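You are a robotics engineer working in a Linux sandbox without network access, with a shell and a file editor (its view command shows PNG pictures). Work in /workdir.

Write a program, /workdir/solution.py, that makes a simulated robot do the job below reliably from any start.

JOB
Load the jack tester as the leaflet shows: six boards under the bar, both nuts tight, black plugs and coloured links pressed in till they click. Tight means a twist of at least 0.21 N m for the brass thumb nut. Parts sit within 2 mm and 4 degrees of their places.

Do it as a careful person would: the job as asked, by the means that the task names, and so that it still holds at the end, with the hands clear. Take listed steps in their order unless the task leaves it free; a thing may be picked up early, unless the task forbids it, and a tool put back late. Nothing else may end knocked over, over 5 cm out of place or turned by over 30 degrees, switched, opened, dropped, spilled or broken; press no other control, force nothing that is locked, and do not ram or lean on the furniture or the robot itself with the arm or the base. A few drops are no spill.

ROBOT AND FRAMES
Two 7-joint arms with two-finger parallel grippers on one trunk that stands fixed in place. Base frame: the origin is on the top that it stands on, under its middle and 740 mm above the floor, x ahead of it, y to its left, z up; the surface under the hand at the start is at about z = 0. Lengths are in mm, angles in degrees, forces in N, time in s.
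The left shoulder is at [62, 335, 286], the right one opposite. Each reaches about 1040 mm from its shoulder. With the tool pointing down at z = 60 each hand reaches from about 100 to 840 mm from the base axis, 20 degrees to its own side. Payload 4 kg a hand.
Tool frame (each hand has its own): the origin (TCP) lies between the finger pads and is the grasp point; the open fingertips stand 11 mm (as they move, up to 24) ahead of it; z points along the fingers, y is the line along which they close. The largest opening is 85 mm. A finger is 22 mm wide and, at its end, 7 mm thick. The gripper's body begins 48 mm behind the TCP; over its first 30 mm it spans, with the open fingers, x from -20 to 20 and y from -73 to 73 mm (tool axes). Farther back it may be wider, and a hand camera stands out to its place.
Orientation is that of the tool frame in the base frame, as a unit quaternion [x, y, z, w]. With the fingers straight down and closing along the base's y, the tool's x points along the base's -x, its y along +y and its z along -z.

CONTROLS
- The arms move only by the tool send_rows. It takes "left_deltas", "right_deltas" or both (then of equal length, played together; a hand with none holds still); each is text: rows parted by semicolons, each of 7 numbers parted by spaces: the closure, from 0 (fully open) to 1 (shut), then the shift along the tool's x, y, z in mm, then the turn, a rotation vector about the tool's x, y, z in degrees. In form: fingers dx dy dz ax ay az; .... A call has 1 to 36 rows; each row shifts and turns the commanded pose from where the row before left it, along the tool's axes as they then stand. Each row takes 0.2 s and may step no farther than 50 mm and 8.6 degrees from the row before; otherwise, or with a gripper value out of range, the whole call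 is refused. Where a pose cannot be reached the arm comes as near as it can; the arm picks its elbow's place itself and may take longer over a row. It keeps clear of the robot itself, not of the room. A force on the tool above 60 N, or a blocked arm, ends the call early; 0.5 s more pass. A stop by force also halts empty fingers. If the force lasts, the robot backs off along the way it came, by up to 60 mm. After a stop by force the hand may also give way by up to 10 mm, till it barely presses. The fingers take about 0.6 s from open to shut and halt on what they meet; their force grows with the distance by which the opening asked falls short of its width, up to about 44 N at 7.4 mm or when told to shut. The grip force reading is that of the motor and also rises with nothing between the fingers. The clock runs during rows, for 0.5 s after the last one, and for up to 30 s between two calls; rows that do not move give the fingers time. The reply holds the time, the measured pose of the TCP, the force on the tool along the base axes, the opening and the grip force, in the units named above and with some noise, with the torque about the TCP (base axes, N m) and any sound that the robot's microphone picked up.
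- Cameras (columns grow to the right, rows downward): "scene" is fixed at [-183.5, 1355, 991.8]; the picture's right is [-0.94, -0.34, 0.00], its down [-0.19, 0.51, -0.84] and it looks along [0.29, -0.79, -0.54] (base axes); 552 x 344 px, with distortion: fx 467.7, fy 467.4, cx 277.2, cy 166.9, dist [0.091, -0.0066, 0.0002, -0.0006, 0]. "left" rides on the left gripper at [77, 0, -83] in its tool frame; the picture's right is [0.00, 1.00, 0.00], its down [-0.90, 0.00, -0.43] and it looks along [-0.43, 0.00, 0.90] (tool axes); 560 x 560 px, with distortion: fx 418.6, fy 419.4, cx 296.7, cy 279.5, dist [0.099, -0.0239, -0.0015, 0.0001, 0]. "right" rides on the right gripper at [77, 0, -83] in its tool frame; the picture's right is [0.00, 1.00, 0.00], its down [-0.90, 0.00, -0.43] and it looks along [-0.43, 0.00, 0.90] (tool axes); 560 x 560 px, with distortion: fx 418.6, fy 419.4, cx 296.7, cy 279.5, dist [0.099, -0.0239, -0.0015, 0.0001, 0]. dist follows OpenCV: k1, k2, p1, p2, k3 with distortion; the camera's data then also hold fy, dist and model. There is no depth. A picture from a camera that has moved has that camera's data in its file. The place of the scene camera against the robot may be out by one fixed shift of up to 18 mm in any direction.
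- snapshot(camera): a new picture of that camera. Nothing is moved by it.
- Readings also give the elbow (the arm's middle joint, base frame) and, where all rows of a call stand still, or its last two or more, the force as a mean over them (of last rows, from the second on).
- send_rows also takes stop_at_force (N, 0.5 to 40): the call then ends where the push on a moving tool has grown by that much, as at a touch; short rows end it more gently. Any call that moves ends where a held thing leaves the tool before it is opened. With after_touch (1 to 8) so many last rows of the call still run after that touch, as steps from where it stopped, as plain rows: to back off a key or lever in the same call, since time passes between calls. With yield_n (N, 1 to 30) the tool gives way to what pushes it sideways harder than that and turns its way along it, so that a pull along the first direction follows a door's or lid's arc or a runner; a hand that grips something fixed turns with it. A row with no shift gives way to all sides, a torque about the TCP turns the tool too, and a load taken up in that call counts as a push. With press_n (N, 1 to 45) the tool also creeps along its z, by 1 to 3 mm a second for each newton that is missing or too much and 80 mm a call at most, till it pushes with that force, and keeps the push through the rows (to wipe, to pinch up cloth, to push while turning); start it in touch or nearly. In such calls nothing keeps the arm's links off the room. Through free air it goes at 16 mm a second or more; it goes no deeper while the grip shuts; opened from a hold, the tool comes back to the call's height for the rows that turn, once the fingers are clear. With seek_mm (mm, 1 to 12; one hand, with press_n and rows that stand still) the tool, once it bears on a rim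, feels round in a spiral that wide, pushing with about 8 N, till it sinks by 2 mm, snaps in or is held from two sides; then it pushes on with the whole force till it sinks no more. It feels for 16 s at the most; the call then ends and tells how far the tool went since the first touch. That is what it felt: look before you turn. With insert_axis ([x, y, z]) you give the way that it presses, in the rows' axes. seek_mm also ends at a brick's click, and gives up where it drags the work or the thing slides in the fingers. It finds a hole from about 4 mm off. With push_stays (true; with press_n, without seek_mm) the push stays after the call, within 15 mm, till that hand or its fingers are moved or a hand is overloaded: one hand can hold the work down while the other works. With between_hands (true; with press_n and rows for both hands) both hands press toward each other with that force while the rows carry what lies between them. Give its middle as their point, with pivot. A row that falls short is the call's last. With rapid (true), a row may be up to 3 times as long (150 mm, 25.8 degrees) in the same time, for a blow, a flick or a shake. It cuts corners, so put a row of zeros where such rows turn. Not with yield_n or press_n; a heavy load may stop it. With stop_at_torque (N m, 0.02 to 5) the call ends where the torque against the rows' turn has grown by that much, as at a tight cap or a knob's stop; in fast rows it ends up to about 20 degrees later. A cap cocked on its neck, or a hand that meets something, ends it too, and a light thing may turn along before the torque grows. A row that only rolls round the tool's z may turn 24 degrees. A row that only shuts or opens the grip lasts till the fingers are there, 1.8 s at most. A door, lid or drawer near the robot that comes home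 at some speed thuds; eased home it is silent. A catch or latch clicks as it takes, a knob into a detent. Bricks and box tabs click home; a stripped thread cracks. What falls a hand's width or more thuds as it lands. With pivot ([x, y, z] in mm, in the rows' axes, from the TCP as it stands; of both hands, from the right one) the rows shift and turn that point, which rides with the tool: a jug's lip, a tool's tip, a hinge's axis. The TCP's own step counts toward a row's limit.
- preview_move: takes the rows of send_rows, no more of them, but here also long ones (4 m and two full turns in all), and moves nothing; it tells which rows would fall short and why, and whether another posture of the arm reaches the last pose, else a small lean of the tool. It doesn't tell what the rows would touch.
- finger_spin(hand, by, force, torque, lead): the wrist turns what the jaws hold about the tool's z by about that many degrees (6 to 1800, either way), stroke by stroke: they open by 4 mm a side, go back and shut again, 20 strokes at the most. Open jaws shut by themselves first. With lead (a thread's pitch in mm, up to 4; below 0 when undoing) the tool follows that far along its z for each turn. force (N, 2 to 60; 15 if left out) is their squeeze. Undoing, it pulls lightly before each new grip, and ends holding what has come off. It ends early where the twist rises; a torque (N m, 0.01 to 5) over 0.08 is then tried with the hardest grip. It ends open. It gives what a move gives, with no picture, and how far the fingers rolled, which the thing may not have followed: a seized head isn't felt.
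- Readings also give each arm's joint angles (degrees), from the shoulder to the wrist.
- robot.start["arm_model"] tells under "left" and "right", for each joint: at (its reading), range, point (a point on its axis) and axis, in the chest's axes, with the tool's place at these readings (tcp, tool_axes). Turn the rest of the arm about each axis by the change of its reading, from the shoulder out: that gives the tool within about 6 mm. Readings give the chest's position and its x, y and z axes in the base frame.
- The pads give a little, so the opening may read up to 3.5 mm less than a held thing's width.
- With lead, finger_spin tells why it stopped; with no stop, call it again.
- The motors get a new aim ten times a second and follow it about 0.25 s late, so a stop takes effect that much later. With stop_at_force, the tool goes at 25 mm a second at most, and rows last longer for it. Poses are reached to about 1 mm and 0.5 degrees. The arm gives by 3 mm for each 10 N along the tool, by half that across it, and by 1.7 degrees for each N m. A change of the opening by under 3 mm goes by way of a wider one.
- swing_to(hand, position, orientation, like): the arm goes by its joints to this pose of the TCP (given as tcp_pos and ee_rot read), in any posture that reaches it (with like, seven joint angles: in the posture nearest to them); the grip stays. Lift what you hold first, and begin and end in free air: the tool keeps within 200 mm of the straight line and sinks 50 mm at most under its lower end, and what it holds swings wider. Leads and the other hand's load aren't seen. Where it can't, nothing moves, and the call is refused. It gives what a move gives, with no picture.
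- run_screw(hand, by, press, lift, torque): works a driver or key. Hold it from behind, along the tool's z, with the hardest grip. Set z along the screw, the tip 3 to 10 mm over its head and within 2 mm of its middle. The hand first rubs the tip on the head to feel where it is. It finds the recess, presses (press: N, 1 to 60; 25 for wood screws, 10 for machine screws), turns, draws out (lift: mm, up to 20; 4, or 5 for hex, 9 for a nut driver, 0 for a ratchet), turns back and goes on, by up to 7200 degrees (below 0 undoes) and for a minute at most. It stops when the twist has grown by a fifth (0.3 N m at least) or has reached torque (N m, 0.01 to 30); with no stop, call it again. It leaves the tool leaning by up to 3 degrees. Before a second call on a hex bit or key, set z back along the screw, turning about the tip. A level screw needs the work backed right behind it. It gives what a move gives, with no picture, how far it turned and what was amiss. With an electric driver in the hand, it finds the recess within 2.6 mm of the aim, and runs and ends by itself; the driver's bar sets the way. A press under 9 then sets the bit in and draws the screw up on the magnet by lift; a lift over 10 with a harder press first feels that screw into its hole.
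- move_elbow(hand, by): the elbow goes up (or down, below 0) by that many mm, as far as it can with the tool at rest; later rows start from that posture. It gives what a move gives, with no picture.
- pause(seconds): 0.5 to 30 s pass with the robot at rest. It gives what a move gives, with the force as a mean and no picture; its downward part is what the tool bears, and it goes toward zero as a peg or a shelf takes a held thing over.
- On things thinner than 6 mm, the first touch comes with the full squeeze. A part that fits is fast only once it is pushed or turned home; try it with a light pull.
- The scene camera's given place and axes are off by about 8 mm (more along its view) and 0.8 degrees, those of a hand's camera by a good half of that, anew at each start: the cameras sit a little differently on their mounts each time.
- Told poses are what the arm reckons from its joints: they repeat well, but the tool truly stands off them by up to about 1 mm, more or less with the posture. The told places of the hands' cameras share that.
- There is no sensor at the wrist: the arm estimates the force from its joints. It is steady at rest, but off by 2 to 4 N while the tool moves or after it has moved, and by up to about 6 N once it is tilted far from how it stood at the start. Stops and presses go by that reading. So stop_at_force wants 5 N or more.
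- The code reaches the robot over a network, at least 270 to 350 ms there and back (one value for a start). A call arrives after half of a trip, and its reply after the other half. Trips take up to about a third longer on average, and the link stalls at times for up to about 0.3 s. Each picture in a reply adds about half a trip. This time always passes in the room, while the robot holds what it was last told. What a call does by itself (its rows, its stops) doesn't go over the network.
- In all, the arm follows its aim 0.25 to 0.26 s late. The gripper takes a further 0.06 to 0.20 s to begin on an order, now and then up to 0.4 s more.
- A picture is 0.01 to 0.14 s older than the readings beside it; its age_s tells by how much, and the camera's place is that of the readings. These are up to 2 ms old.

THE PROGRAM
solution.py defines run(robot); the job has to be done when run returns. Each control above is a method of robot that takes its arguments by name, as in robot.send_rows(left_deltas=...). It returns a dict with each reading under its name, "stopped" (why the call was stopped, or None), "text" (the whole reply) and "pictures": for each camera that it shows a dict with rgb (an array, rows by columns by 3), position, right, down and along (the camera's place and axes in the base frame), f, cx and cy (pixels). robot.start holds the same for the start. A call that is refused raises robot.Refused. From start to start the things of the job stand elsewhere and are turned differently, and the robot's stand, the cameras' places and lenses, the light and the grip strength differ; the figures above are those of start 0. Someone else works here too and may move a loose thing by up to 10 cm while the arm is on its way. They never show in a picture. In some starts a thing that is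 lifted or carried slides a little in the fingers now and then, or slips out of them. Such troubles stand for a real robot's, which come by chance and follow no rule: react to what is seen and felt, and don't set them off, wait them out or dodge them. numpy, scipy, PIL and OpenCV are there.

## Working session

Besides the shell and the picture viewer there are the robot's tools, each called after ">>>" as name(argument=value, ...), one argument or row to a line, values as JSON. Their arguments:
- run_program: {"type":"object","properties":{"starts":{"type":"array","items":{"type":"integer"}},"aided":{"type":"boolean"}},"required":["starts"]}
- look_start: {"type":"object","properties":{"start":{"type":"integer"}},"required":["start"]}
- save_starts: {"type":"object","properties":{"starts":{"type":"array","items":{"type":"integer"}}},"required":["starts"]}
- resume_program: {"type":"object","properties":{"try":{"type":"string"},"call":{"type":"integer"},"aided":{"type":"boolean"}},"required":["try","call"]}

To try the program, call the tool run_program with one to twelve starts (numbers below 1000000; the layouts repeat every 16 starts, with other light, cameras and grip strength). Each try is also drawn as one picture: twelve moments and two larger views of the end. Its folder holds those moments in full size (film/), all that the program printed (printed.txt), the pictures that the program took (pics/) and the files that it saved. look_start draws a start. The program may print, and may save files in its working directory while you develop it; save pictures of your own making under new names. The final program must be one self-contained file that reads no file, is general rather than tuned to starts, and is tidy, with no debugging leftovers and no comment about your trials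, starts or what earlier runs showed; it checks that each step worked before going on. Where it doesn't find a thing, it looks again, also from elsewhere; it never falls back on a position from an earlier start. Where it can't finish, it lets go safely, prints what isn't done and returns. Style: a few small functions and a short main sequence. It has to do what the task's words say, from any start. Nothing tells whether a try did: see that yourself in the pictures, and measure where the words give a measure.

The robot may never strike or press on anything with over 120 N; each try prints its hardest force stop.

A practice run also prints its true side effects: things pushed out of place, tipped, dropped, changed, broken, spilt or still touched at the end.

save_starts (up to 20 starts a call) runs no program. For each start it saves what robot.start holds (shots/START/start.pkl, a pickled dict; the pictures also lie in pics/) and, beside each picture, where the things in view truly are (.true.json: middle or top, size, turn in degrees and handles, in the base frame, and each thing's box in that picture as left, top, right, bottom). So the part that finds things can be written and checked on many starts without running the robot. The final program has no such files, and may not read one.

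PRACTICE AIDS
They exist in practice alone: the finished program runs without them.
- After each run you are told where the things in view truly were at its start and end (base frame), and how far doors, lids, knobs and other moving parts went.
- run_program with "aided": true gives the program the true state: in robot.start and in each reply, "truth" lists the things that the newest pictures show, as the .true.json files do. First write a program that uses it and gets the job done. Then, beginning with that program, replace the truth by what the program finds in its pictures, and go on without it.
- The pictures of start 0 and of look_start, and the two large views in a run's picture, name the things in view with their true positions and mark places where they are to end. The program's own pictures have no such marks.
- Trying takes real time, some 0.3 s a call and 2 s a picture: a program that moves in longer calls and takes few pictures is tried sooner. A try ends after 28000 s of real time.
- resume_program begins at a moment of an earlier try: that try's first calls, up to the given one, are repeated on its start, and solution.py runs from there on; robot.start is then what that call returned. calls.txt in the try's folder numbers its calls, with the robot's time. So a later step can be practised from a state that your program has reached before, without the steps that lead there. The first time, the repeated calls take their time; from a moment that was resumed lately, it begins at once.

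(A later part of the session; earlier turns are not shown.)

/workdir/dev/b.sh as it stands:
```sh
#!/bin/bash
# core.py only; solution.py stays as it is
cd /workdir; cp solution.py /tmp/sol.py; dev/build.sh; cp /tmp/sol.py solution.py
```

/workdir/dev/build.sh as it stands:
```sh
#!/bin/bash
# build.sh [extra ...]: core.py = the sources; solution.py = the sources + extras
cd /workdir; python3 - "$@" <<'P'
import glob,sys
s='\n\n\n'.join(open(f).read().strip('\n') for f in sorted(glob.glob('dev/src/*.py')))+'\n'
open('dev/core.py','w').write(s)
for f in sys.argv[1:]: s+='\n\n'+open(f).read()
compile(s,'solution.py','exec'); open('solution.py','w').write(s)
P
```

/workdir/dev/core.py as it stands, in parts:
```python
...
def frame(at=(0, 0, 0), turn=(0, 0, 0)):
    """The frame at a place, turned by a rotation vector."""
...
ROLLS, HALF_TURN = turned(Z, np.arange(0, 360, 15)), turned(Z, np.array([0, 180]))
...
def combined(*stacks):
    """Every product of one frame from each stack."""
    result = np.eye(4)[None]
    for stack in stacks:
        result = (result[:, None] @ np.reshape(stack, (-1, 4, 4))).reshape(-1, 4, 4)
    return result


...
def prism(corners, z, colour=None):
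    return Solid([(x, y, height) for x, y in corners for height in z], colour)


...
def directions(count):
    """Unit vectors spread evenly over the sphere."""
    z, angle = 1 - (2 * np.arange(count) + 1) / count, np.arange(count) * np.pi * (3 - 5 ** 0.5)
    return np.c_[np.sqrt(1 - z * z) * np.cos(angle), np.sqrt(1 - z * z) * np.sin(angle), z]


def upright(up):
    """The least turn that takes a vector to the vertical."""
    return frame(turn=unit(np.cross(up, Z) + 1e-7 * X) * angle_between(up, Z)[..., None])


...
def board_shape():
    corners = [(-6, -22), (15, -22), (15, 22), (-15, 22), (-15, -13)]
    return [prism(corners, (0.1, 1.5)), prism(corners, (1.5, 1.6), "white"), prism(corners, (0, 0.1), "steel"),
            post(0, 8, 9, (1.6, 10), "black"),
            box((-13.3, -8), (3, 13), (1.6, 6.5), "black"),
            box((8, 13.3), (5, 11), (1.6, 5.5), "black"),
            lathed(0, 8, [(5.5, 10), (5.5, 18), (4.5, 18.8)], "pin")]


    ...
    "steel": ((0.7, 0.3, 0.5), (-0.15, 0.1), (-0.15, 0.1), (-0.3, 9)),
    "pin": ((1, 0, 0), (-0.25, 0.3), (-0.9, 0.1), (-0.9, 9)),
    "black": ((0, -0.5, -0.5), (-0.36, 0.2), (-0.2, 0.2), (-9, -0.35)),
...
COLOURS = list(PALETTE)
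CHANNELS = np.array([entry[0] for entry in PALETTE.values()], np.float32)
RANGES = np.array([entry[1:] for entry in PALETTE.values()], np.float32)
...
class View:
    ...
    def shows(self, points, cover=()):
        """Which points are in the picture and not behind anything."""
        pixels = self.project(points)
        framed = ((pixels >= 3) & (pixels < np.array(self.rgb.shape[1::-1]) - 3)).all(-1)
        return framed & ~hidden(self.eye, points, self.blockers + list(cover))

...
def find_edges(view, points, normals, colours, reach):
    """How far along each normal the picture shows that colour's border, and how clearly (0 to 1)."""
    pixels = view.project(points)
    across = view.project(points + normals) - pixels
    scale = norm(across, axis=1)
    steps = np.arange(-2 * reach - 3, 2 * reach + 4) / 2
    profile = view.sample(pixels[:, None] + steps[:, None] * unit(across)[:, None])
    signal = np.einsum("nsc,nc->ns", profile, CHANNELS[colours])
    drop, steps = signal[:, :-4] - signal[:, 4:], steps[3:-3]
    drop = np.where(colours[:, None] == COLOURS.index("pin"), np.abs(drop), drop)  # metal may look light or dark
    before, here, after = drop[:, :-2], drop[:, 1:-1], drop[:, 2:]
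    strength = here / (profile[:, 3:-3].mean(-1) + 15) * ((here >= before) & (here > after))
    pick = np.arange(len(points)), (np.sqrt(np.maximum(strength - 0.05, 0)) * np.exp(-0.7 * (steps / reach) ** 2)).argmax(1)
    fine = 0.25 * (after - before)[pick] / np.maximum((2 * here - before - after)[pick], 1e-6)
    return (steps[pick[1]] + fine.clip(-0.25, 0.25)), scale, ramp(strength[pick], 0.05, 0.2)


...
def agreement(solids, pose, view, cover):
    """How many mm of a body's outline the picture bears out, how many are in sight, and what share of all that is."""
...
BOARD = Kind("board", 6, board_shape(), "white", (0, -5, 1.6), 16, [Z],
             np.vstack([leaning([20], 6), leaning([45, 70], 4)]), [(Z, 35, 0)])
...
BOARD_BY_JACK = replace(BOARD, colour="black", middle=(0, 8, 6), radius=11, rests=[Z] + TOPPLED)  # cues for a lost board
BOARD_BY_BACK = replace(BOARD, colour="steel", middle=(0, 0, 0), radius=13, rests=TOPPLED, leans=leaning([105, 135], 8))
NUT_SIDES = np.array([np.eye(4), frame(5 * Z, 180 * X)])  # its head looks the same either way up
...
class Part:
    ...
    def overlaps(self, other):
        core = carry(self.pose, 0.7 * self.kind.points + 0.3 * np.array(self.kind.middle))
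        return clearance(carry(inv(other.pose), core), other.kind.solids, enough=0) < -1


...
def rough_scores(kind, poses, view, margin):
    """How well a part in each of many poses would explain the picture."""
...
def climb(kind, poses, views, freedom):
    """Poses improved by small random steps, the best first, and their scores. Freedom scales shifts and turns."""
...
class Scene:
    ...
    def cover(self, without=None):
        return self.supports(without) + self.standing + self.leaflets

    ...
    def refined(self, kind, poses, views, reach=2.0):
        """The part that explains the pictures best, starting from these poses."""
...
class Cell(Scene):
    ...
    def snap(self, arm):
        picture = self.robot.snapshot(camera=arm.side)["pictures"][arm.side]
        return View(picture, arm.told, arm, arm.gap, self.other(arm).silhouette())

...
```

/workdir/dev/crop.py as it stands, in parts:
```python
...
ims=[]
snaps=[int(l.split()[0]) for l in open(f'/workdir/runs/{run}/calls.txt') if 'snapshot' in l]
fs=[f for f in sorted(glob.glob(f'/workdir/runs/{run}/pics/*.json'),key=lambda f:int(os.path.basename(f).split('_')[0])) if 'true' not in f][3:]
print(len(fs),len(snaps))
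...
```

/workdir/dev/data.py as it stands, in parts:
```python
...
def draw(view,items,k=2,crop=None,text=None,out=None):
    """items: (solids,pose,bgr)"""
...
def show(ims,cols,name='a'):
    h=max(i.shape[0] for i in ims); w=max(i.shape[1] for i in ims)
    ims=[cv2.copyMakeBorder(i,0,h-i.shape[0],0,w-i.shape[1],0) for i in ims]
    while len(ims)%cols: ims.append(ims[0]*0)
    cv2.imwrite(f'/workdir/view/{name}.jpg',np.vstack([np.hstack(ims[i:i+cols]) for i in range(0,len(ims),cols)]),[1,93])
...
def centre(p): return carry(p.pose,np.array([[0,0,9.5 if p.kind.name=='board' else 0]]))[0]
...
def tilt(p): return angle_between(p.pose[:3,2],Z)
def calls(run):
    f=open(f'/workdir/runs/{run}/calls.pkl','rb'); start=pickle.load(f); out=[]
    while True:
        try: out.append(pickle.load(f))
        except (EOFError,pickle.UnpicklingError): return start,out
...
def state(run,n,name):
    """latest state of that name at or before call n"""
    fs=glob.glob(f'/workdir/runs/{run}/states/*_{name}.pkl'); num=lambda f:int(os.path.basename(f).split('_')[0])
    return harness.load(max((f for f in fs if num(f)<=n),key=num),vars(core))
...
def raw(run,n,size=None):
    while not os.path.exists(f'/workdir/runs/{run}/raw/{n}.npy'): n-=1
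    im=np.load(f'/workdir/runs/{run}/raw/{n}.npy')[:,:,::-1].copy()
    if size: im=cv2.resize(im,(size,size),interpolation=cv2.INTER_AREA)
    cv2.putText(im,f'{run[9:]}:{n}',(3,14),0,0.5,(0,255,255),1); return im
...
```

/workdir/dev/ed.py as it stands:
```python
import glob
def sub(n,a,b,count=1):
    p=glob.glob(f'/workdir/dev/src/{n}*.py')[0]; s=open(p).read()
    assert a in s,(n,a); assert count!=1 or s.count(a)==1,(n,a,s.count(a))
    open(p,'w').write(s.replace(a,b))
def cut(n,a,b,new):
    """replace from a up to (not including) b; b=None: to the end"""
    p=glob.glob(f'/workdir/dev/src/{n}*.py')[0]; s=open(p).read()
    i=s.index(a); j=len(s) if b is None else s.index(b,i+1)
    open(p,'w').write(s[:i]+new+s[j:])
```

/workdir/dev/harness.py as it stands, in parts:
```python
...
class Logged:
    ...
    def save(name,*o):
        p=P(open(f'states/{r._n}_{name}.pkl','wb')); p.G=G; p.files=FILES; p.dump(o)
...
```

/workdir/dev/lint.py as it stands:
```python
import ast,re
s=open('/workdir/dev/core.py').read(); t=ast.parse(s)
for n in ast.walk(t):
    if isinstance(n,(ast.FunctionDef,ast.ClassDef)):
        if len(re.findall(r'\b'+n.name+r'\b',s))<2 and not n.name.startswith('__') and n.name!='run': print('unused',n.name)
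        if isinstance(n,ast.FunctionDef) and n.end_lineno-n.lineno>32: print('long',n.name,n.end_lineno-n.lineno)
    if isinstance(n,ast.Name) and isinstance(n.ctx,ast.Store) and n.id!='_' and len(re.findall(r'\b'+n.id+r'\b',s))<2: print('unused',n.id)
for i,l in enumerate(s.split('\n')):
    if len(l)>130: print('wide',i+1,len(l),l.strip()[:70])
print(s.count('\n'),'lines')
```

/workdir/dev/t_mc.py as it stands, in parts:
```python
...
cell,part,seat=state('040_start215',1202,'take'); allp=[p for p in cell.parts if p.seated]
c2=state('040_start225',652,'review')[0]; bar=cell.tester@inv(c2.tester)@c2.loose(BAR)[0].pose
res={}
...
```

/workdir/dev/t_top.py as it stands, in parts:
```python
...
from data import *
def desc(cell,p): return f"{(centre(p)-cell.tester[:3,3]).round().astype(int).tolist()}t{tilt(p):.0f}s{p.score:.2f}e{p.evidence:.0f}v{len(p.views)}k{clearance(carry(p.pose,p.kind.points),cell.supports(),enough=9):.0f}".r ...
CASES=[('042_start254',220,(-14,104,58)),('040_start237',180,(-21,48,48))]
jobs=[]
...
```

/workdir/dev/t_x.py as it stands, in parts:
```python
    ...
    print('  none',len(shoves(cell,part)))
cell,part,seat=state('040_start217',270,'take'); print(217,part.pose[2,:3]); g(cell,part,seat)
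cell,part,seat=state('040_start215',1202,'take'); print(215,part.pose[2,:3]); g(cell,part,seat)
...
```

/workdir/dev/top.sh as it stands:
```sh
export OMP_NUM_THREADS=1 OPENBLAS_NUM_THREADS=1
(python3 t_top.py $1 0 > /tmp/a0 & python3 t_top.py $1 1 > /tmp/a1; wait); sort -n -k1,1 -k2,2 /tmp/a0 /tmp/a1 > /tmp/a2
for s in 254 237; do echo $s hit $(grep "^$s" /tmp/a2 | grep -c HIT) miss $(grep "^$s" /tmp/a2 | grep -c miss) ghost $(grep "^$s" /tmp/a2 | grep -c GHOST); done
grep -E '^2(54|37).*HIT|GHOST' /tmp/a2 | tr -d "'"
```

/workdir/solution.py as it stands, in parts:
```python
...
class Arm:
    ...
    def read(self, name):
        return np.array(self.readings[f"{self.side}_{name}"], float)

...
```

View /workdir/view/a.jpg

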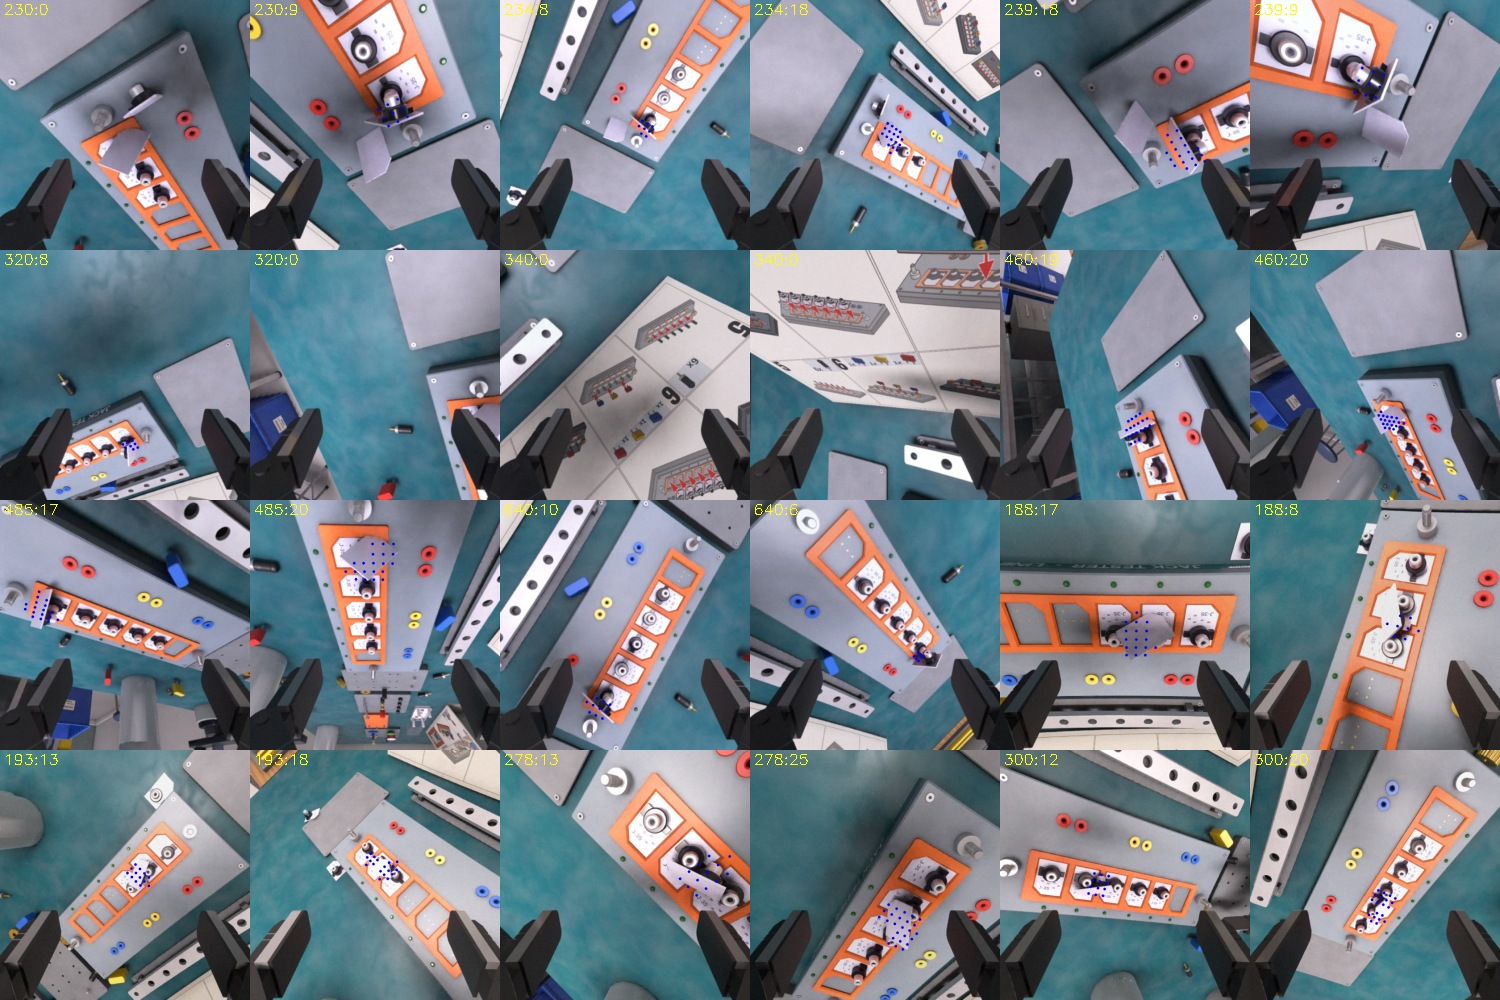

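```bash
cd /workdir/dev && time timeout 560 bash top.sh near; grep miss /tmp/a2 | cut -d' ' -f1-3 | tr '\n' ';'
```

```text
254 hit 0 miss 15 ghost 2
237 hit 10 miss 7 ghost 0
237 193 near2 HIT [[-20,49,48]t132s0.66e61v2k0]  [] 13s
237 262 near2 HIT [[-22,47,46]t134s0.58e37v2k1]  [] 9s
237 270 near2 HIT [[-21,48,48]t131s0.79e75v2k0]  [] 8s
237 274 near2 HIT [[-20,48,47]t131s0.75e84v2k-0]  [] 7s
237 278 near2 HIT [[-20,47,47]t132s0.65e56v2k-0]  [] 9s
237 282 near2 HIT [[-21,48,48]t132s0.57e34v2k1]  [] 13s
237 325 near2 HIT [[-21,47,48]t132s0.58e31v2k0]  [] 14s
237 520 near2 HIT [[-21,45,47]t131s0.61e40v2k-1]  [] 8s
237 726 near2 HIT [[-22,50,44]t134s0.60e32v2k-0]  [] 10s
237 770 near2 HIT [[-23,50,52]t130s0.59e37v2k3]  [] 12s
254 230 near2 miss [] GHOST [[21,146,53]t118s0.85e105v2k1] 11s
254 234 near2 miss [] GHOST [[21,146,51]t119s0.80e92v2k-0] 14s
237 188 near2;237 300 near2;237 512 near2;237 536 near2;237 565 near2;237 718 near2;237 742 near2;254 230 near2;254 234 near2;254 239 near2;254 312 near2;254 320 near2;254 336 near2;254 365 near2;254 457 near2;254 465 near2;254 482 near2;254 508 near1;254 613 near2;254 621 near2;254 637 near2;254 662 near1;
real	4m8.120s
user	5m55.797s
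sys	0m12.447s
```

```bash
cd /workdir/dev && cat > t_y.py <<'E'
from data import *
def desc(cell,p): return f"{(centre(p)-cell.tester[:3,3]).round().astype(int).tolist()}t{tilt(p):.0f}s{p.score:.2f}e{p.evidence:.0f}v{len(p.views)}".replace(' ','') if p else None
S=[state('042_start254',n,'review') for n in (239,312,336,457,482,637)]
cell=S[2][0]; V=[v for s in S for v in s[1]]; C=cell.tester[:3,3]+(-14,104,58); V=[v for v in V if v.shows(C[None])[0]]
poses=combined(frame(C),ROLLS,upright(directions(200)),frame(-9.5*Z)); sc=sum(rough_scores(BOARD,poses,v,2.5) for v in V)
poses,_=climb(BOARD,poses[np.argsort(-sc)[:10]],V,np.ones(6)); true=cell.refined(BOARD,poses[:3],V); print(desc(cell,true),true.pose[2,:3])
ims=[]
for s in S:
    p=cell.refined(BOARD,[true.pose],s[1]); print(desc(cell,p),[(round(rough_scores(BOARD,true.pose[None],v,2.5)[0],2),np.array(agreement(BOARD.shape,true.pose,v,cell.cover()))) for v in s[1]], p and [o.overlaps(p) or p.overlaps(o) for o in cell.parts if o.seated])
show([draw(v,[(BOARD.shape,true.pose,(0,0,255))],3,(true.middle,40),out=220) for v in V],6)
E
python3 t_y.py | sed 's/np\.//g'
```

```text
Traceback (most recent call last):
  File "/workdir/dev/t_y.py", line 6, in <module>
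    poses,_=climb(BOARD,poses[np.argsort(-sc)[:10]],V,np.ones(6)); true=cell.refined(BOARD,poses[:3],V); print(desc(cell,true),true.pose[2,:3])
                                                                                                                               ^^^^^^^^^
AttributeError: 'NoneType' object has no attribute 'pose'
```

View /workdir/view/a.jpg

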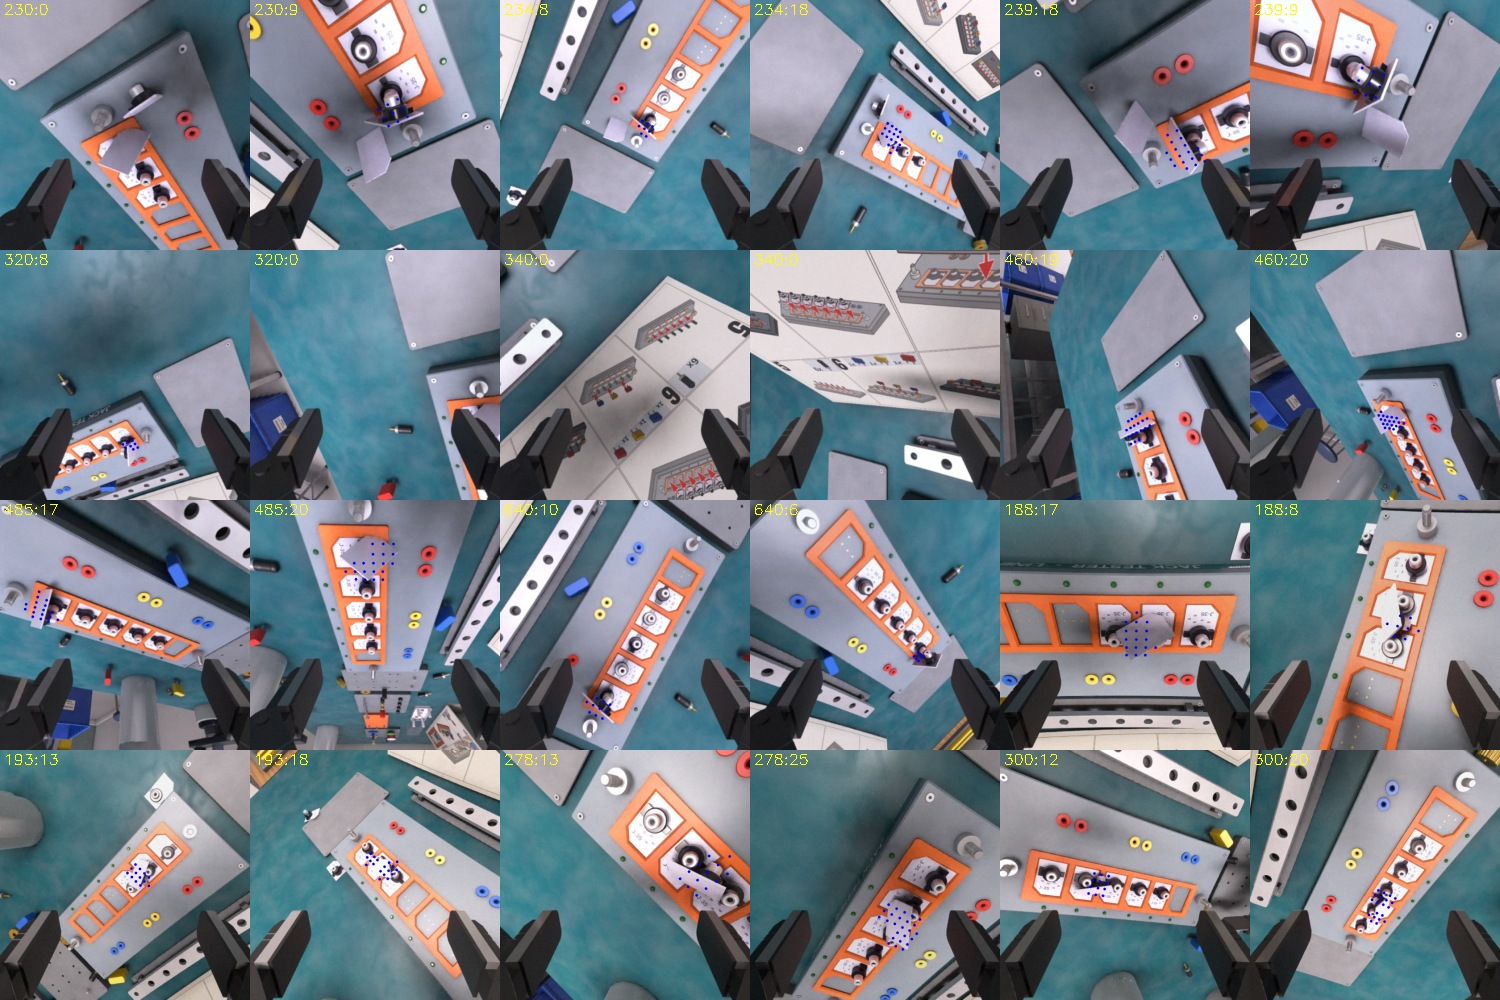

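```bash
cd /workdir/dev && sed -i 's/true=cell.refined(BOARD,poses\[:3\],V)/true=judged(BOARD,fit(BOARD.shape,poses[0],V,cell.cover()),V,cell.cover())/' t_y.py && python3 t_y.py | sed 's/np\.//g'
```

```text
[-13,103,59]t108s0.39e-111v12 [ 0.55  0.77 -0.31]
None [(float64(0.5), array([ 60.19, 152.67,   1.  ])), (float64(0.42), array([ 52.14, 165.16,   1.  ]))] None
None [(float64(0.58), array([ 46.78, 141.56,   1.  ])), (float64(0.5), array([ 66.44, 152.67,   1.  ]))] None
None [(float64(0.42), array([ 69.28, 155.44,   1.  ])), (float64(0.35), array([ 54.05, 165.16,   1.  ]))] None
[-14,104,58]t108s0.54e27v2 [(float64(0.68), array([ 72.24, 154.05,   1.  ])), (float64(0.58), array([ 48.08, 134.62,   1.  ]))] [False_, False_, False_, False_, False_]
[-14,104,57]t109s0.50e13v2 [(float64(0.67), array([ 67.75, 155.44,   1.  ])), (float64(0.33), array([ 26.57, 130.46,   1.  ]))] [False_, False_, False_, False_, False_]
[-13,102,60]t109s0.49e15v2 [(float64(0.43), array([ 78.78, 149.89,   1.  ])), (float64(0.44), array([ 78.4 , 191.53,   0.98]))] [False_, False_, False_, False_, False_]
```

View /workdir/view/a.jpg

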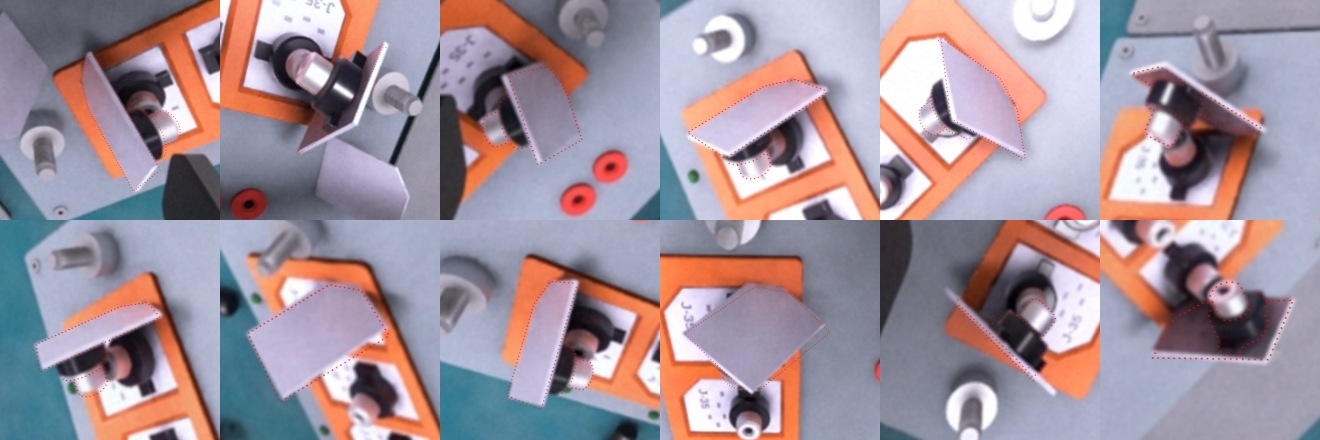

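```bash
cd /workdir/dev && python3 - <<'E'
import glob,os,cv2,numpy as np
for run in ('040_start225','040_start217'):
    snaps=[int(l.split()[0]) for l in open(f'/workdir/runs/{run}/calls.txt') if 'snapshot' in l]
    fs=[f for f in sorted(glob.glob(f'/workdir/runs/{run}/pics/*.json'),key=lambda f:int(os.path.basename(f).split('_')[0])) if 'true' not in f][3:]
    os.makedirs(f'/workdir/runs/{run}/raw',exist_ok=True)
    for f,n in zip(fs,snaps): np.save(f'/workdir/runs/{run}/raw/{n}.npy',cv2.imread(f[:-5]+'.png')[:,:,::-1].copy())
from ed import *
sub(20,'prism(corners, (0, 0.1), "steel")','prism(corners, (0, 0.1), "grey")')
sub(40,'''    "pin": (''','''    "grey": ((0.4, 0, 1.1), (-0.15, 0.1), (-0.15, 0.1), (-0.3, 9)),
    "pin": (''')
sub(40,'''CHANNELS = ''','''EITHER_WAY = np.isin(COLOURS, ("grey", "pin"))  # these may look lighter or darker than what is behind them
CHANNELS = ''')
sub(45,'''np.where(colours[:, None] == COLOURS.index("pin"), np.abs(drop), drop)  # metal may look light or dark''','''np.where(EITHER_WAY[colours, None], np.abs(drop), drop)''')
sub(50,'BOARD_BY_BACK = replace(BOARD, colour="steel"','BOARD_BY_BACK = replace(BOARD, colour="grey"')
E
./b.sh; sed -i "s/^CASES=.*/CASES=[('042_start254',235,(-14,104,58)),('040_start237',180,(-21,48,48)),('040_start225',250,(117,66,12)),('040_start217',600,(1,236,15))]/" t_top.py; sed -i 's/254 237/254 237 225 217/; s/2(54|37)/2(54)/' top.sh; bash top.sh > /tmp/top.out 2>&1; cat /tmp/top.out
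```

```text
254 hit 6 miss 8 ghost 1
237 hit 11 miss 6 ghost 2
225 hit 12 miss 13 ghost 2
217 hit 15 miss 2 ghost 0
225 489 near2 miss [] GHOST [[-23,-29,80]t47s0.55e31v2k8] 13s
225 546 near0  [] GHOST [[-81,100,60]t101s0.67e32v1k3] 13s
237 198 near0  [] GHOST [[-52,329,15]t10s0.88e185v2k0] 1s
237 558 near0  [] GHOST [[-35,61,52]t122s0.77e38v1k1] 5s
254 239 near2 HIT [[-12,103,63]t109s0.56e35v2k4]  [] 8s
254 312 near2 HIT [[-13,103,58]t109s0.58e38v2k1]  [] 7s
254 324 near0 HIT [[-14,103,57]t108s0.75e70v2k1]  [] 3s
254 457 near2 HIT [[-14,104,58]t108s0.70e73v2k1]  [] 8s
254 465 near2 HIT [[-14,103,57]t109s0.64e42v2k0]  [] 6s
254 482 near2 HIT [[-14,103,57]t108s0.68e67v2k-0]  [] 12s
254 561 near0  [] GHOST [[27,-523,15]t89s0.76e40v2k-6] 7s
```

```bash
cd /workdir/dev && ./build.sh && python3 lint.py; wc -l ../solution.py; ls ../keep; ls /workdir
```

```text
2122 lines
2122 ../solution.py
solution_039.py
src_017
src_021
src_023
src_024
src_030
src_033
src_034
src_039
src_041
src_042
dev
keep
pics
runs
shots
solution.py
start0
view
```

```bash
cd /workdir/dev && cp -r src ../keep/src_043; cp ../solution.py ../keep/solution_043.py; diff -r ../keep/src_042 src; python3 -c "import ast;ast.parse(open('/workdir/solution.py').read())"; grep -n "open(\|truth\|imwrite\|pickle" ../solution.py | head
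```

```text
diff -r ../keep/src_042/20_models.py src/20_models.py
14c14
<     return [prism(corners, (0.1, 1.5)), prism(corners, (1.5, 1.6), "white"), prism(corners, (0, 0.1), "steel"),
---
>     return [prism(corners, (0.1, 1.5)), prism(corners, (1.5, 1.6), "white"), prism(corners, (0, 0.1), "grey"),
diff -r ../keep/src_042/40_view.py src/40_view.py
7a8
>     "grey": ((0.4, 0, 1.1), (-0.15, 0.1), (-0.15, 0.1), (-0.3, 9)),
16a18
> EITHER_WAY = np.isin(COLOURS, ("grey", "pin"))  # these may look lighter or darker than what is behind them
diff -r ../keep/src_042/45_fit.py src/45_fit.py
50c50
<     drop = np.where(colours[:, None] == COLOURS.index("pin"), np.abs(drop), drop)  # metal may look light or dark
---
>     drop = np.where(EITHER_WAY[colours, None], np.abs(drop), drop)
diff -r ../keep/src_042/50_parts.py src/50_parts.py
71,72c71,72
< BOARD_CUES = [replace(BOARD, colour="black", middle=(0, 8, 6), radius=11, rests=[Z] + TOPPLED),  # by its jack, by its back
<               replace(BOARD, colour="steel", middle=(0, 0, 0), radius=13, rests=TOPPLED, leans=leaning([105, 135], 8))]
---
> BOARD_BY_JACK = replace(BOARD, colour="black", middle=(0, 8, 6), radius=11, rests=[Z] + TOPPLED)  # cues for a lost board
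> BOARD_BY_BACK = replace(BOARD, colour="grey", middle=(0, 0, 0), radius=13, rests=TOPPLED, leans=leaning([105, 135], 8))
298a299,307
>     def blots(self, view):
>         """A grid of points round those places of the orange nest that something unknown hides in this picture."""
>         points = carry(self.tester, np.vstack([lattice((-53, 1), (y - 20, y + 20), (DECK + 2, DECK + 2), 3) for y in JACK_YS]))
>         points = points[clearance(points[:, None], placed(nest_shape(), self.tester)) < 0]
>         plain = view.likeness(view.sample(view.project(points)), COLOURS.index("orange")) < 0.4
>         points = points[plain & view.shows(points + Z, self.obstacles())]
>         grid = carry(self.tester, lattice((-60, 20), (-140, 140), (DECK + 2, DECK + 2), 10))
>         return grid[(norm(grid[:, None] - points, axis=2) < 17).sum(1) > 8]
> 
352,353c361,363
<             for cue in [kind] + BOARD_CUES * (kinds == [BOARD]):
<                 for foot in self.feet(view, patches(cue, view, centre, extent)):
---
>             for cue in [kind] + [BOARD_BY_JACK, BOARD_BY_BACK] * (kinds == [BOARD]):
>                 spots = [patches(cue, view, centre, extent)] + ([self.blots(view)] if cue is BOARD_BY_BACK else [])
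>                 for foot in self.feet(view, np.vstack(spots)):
```

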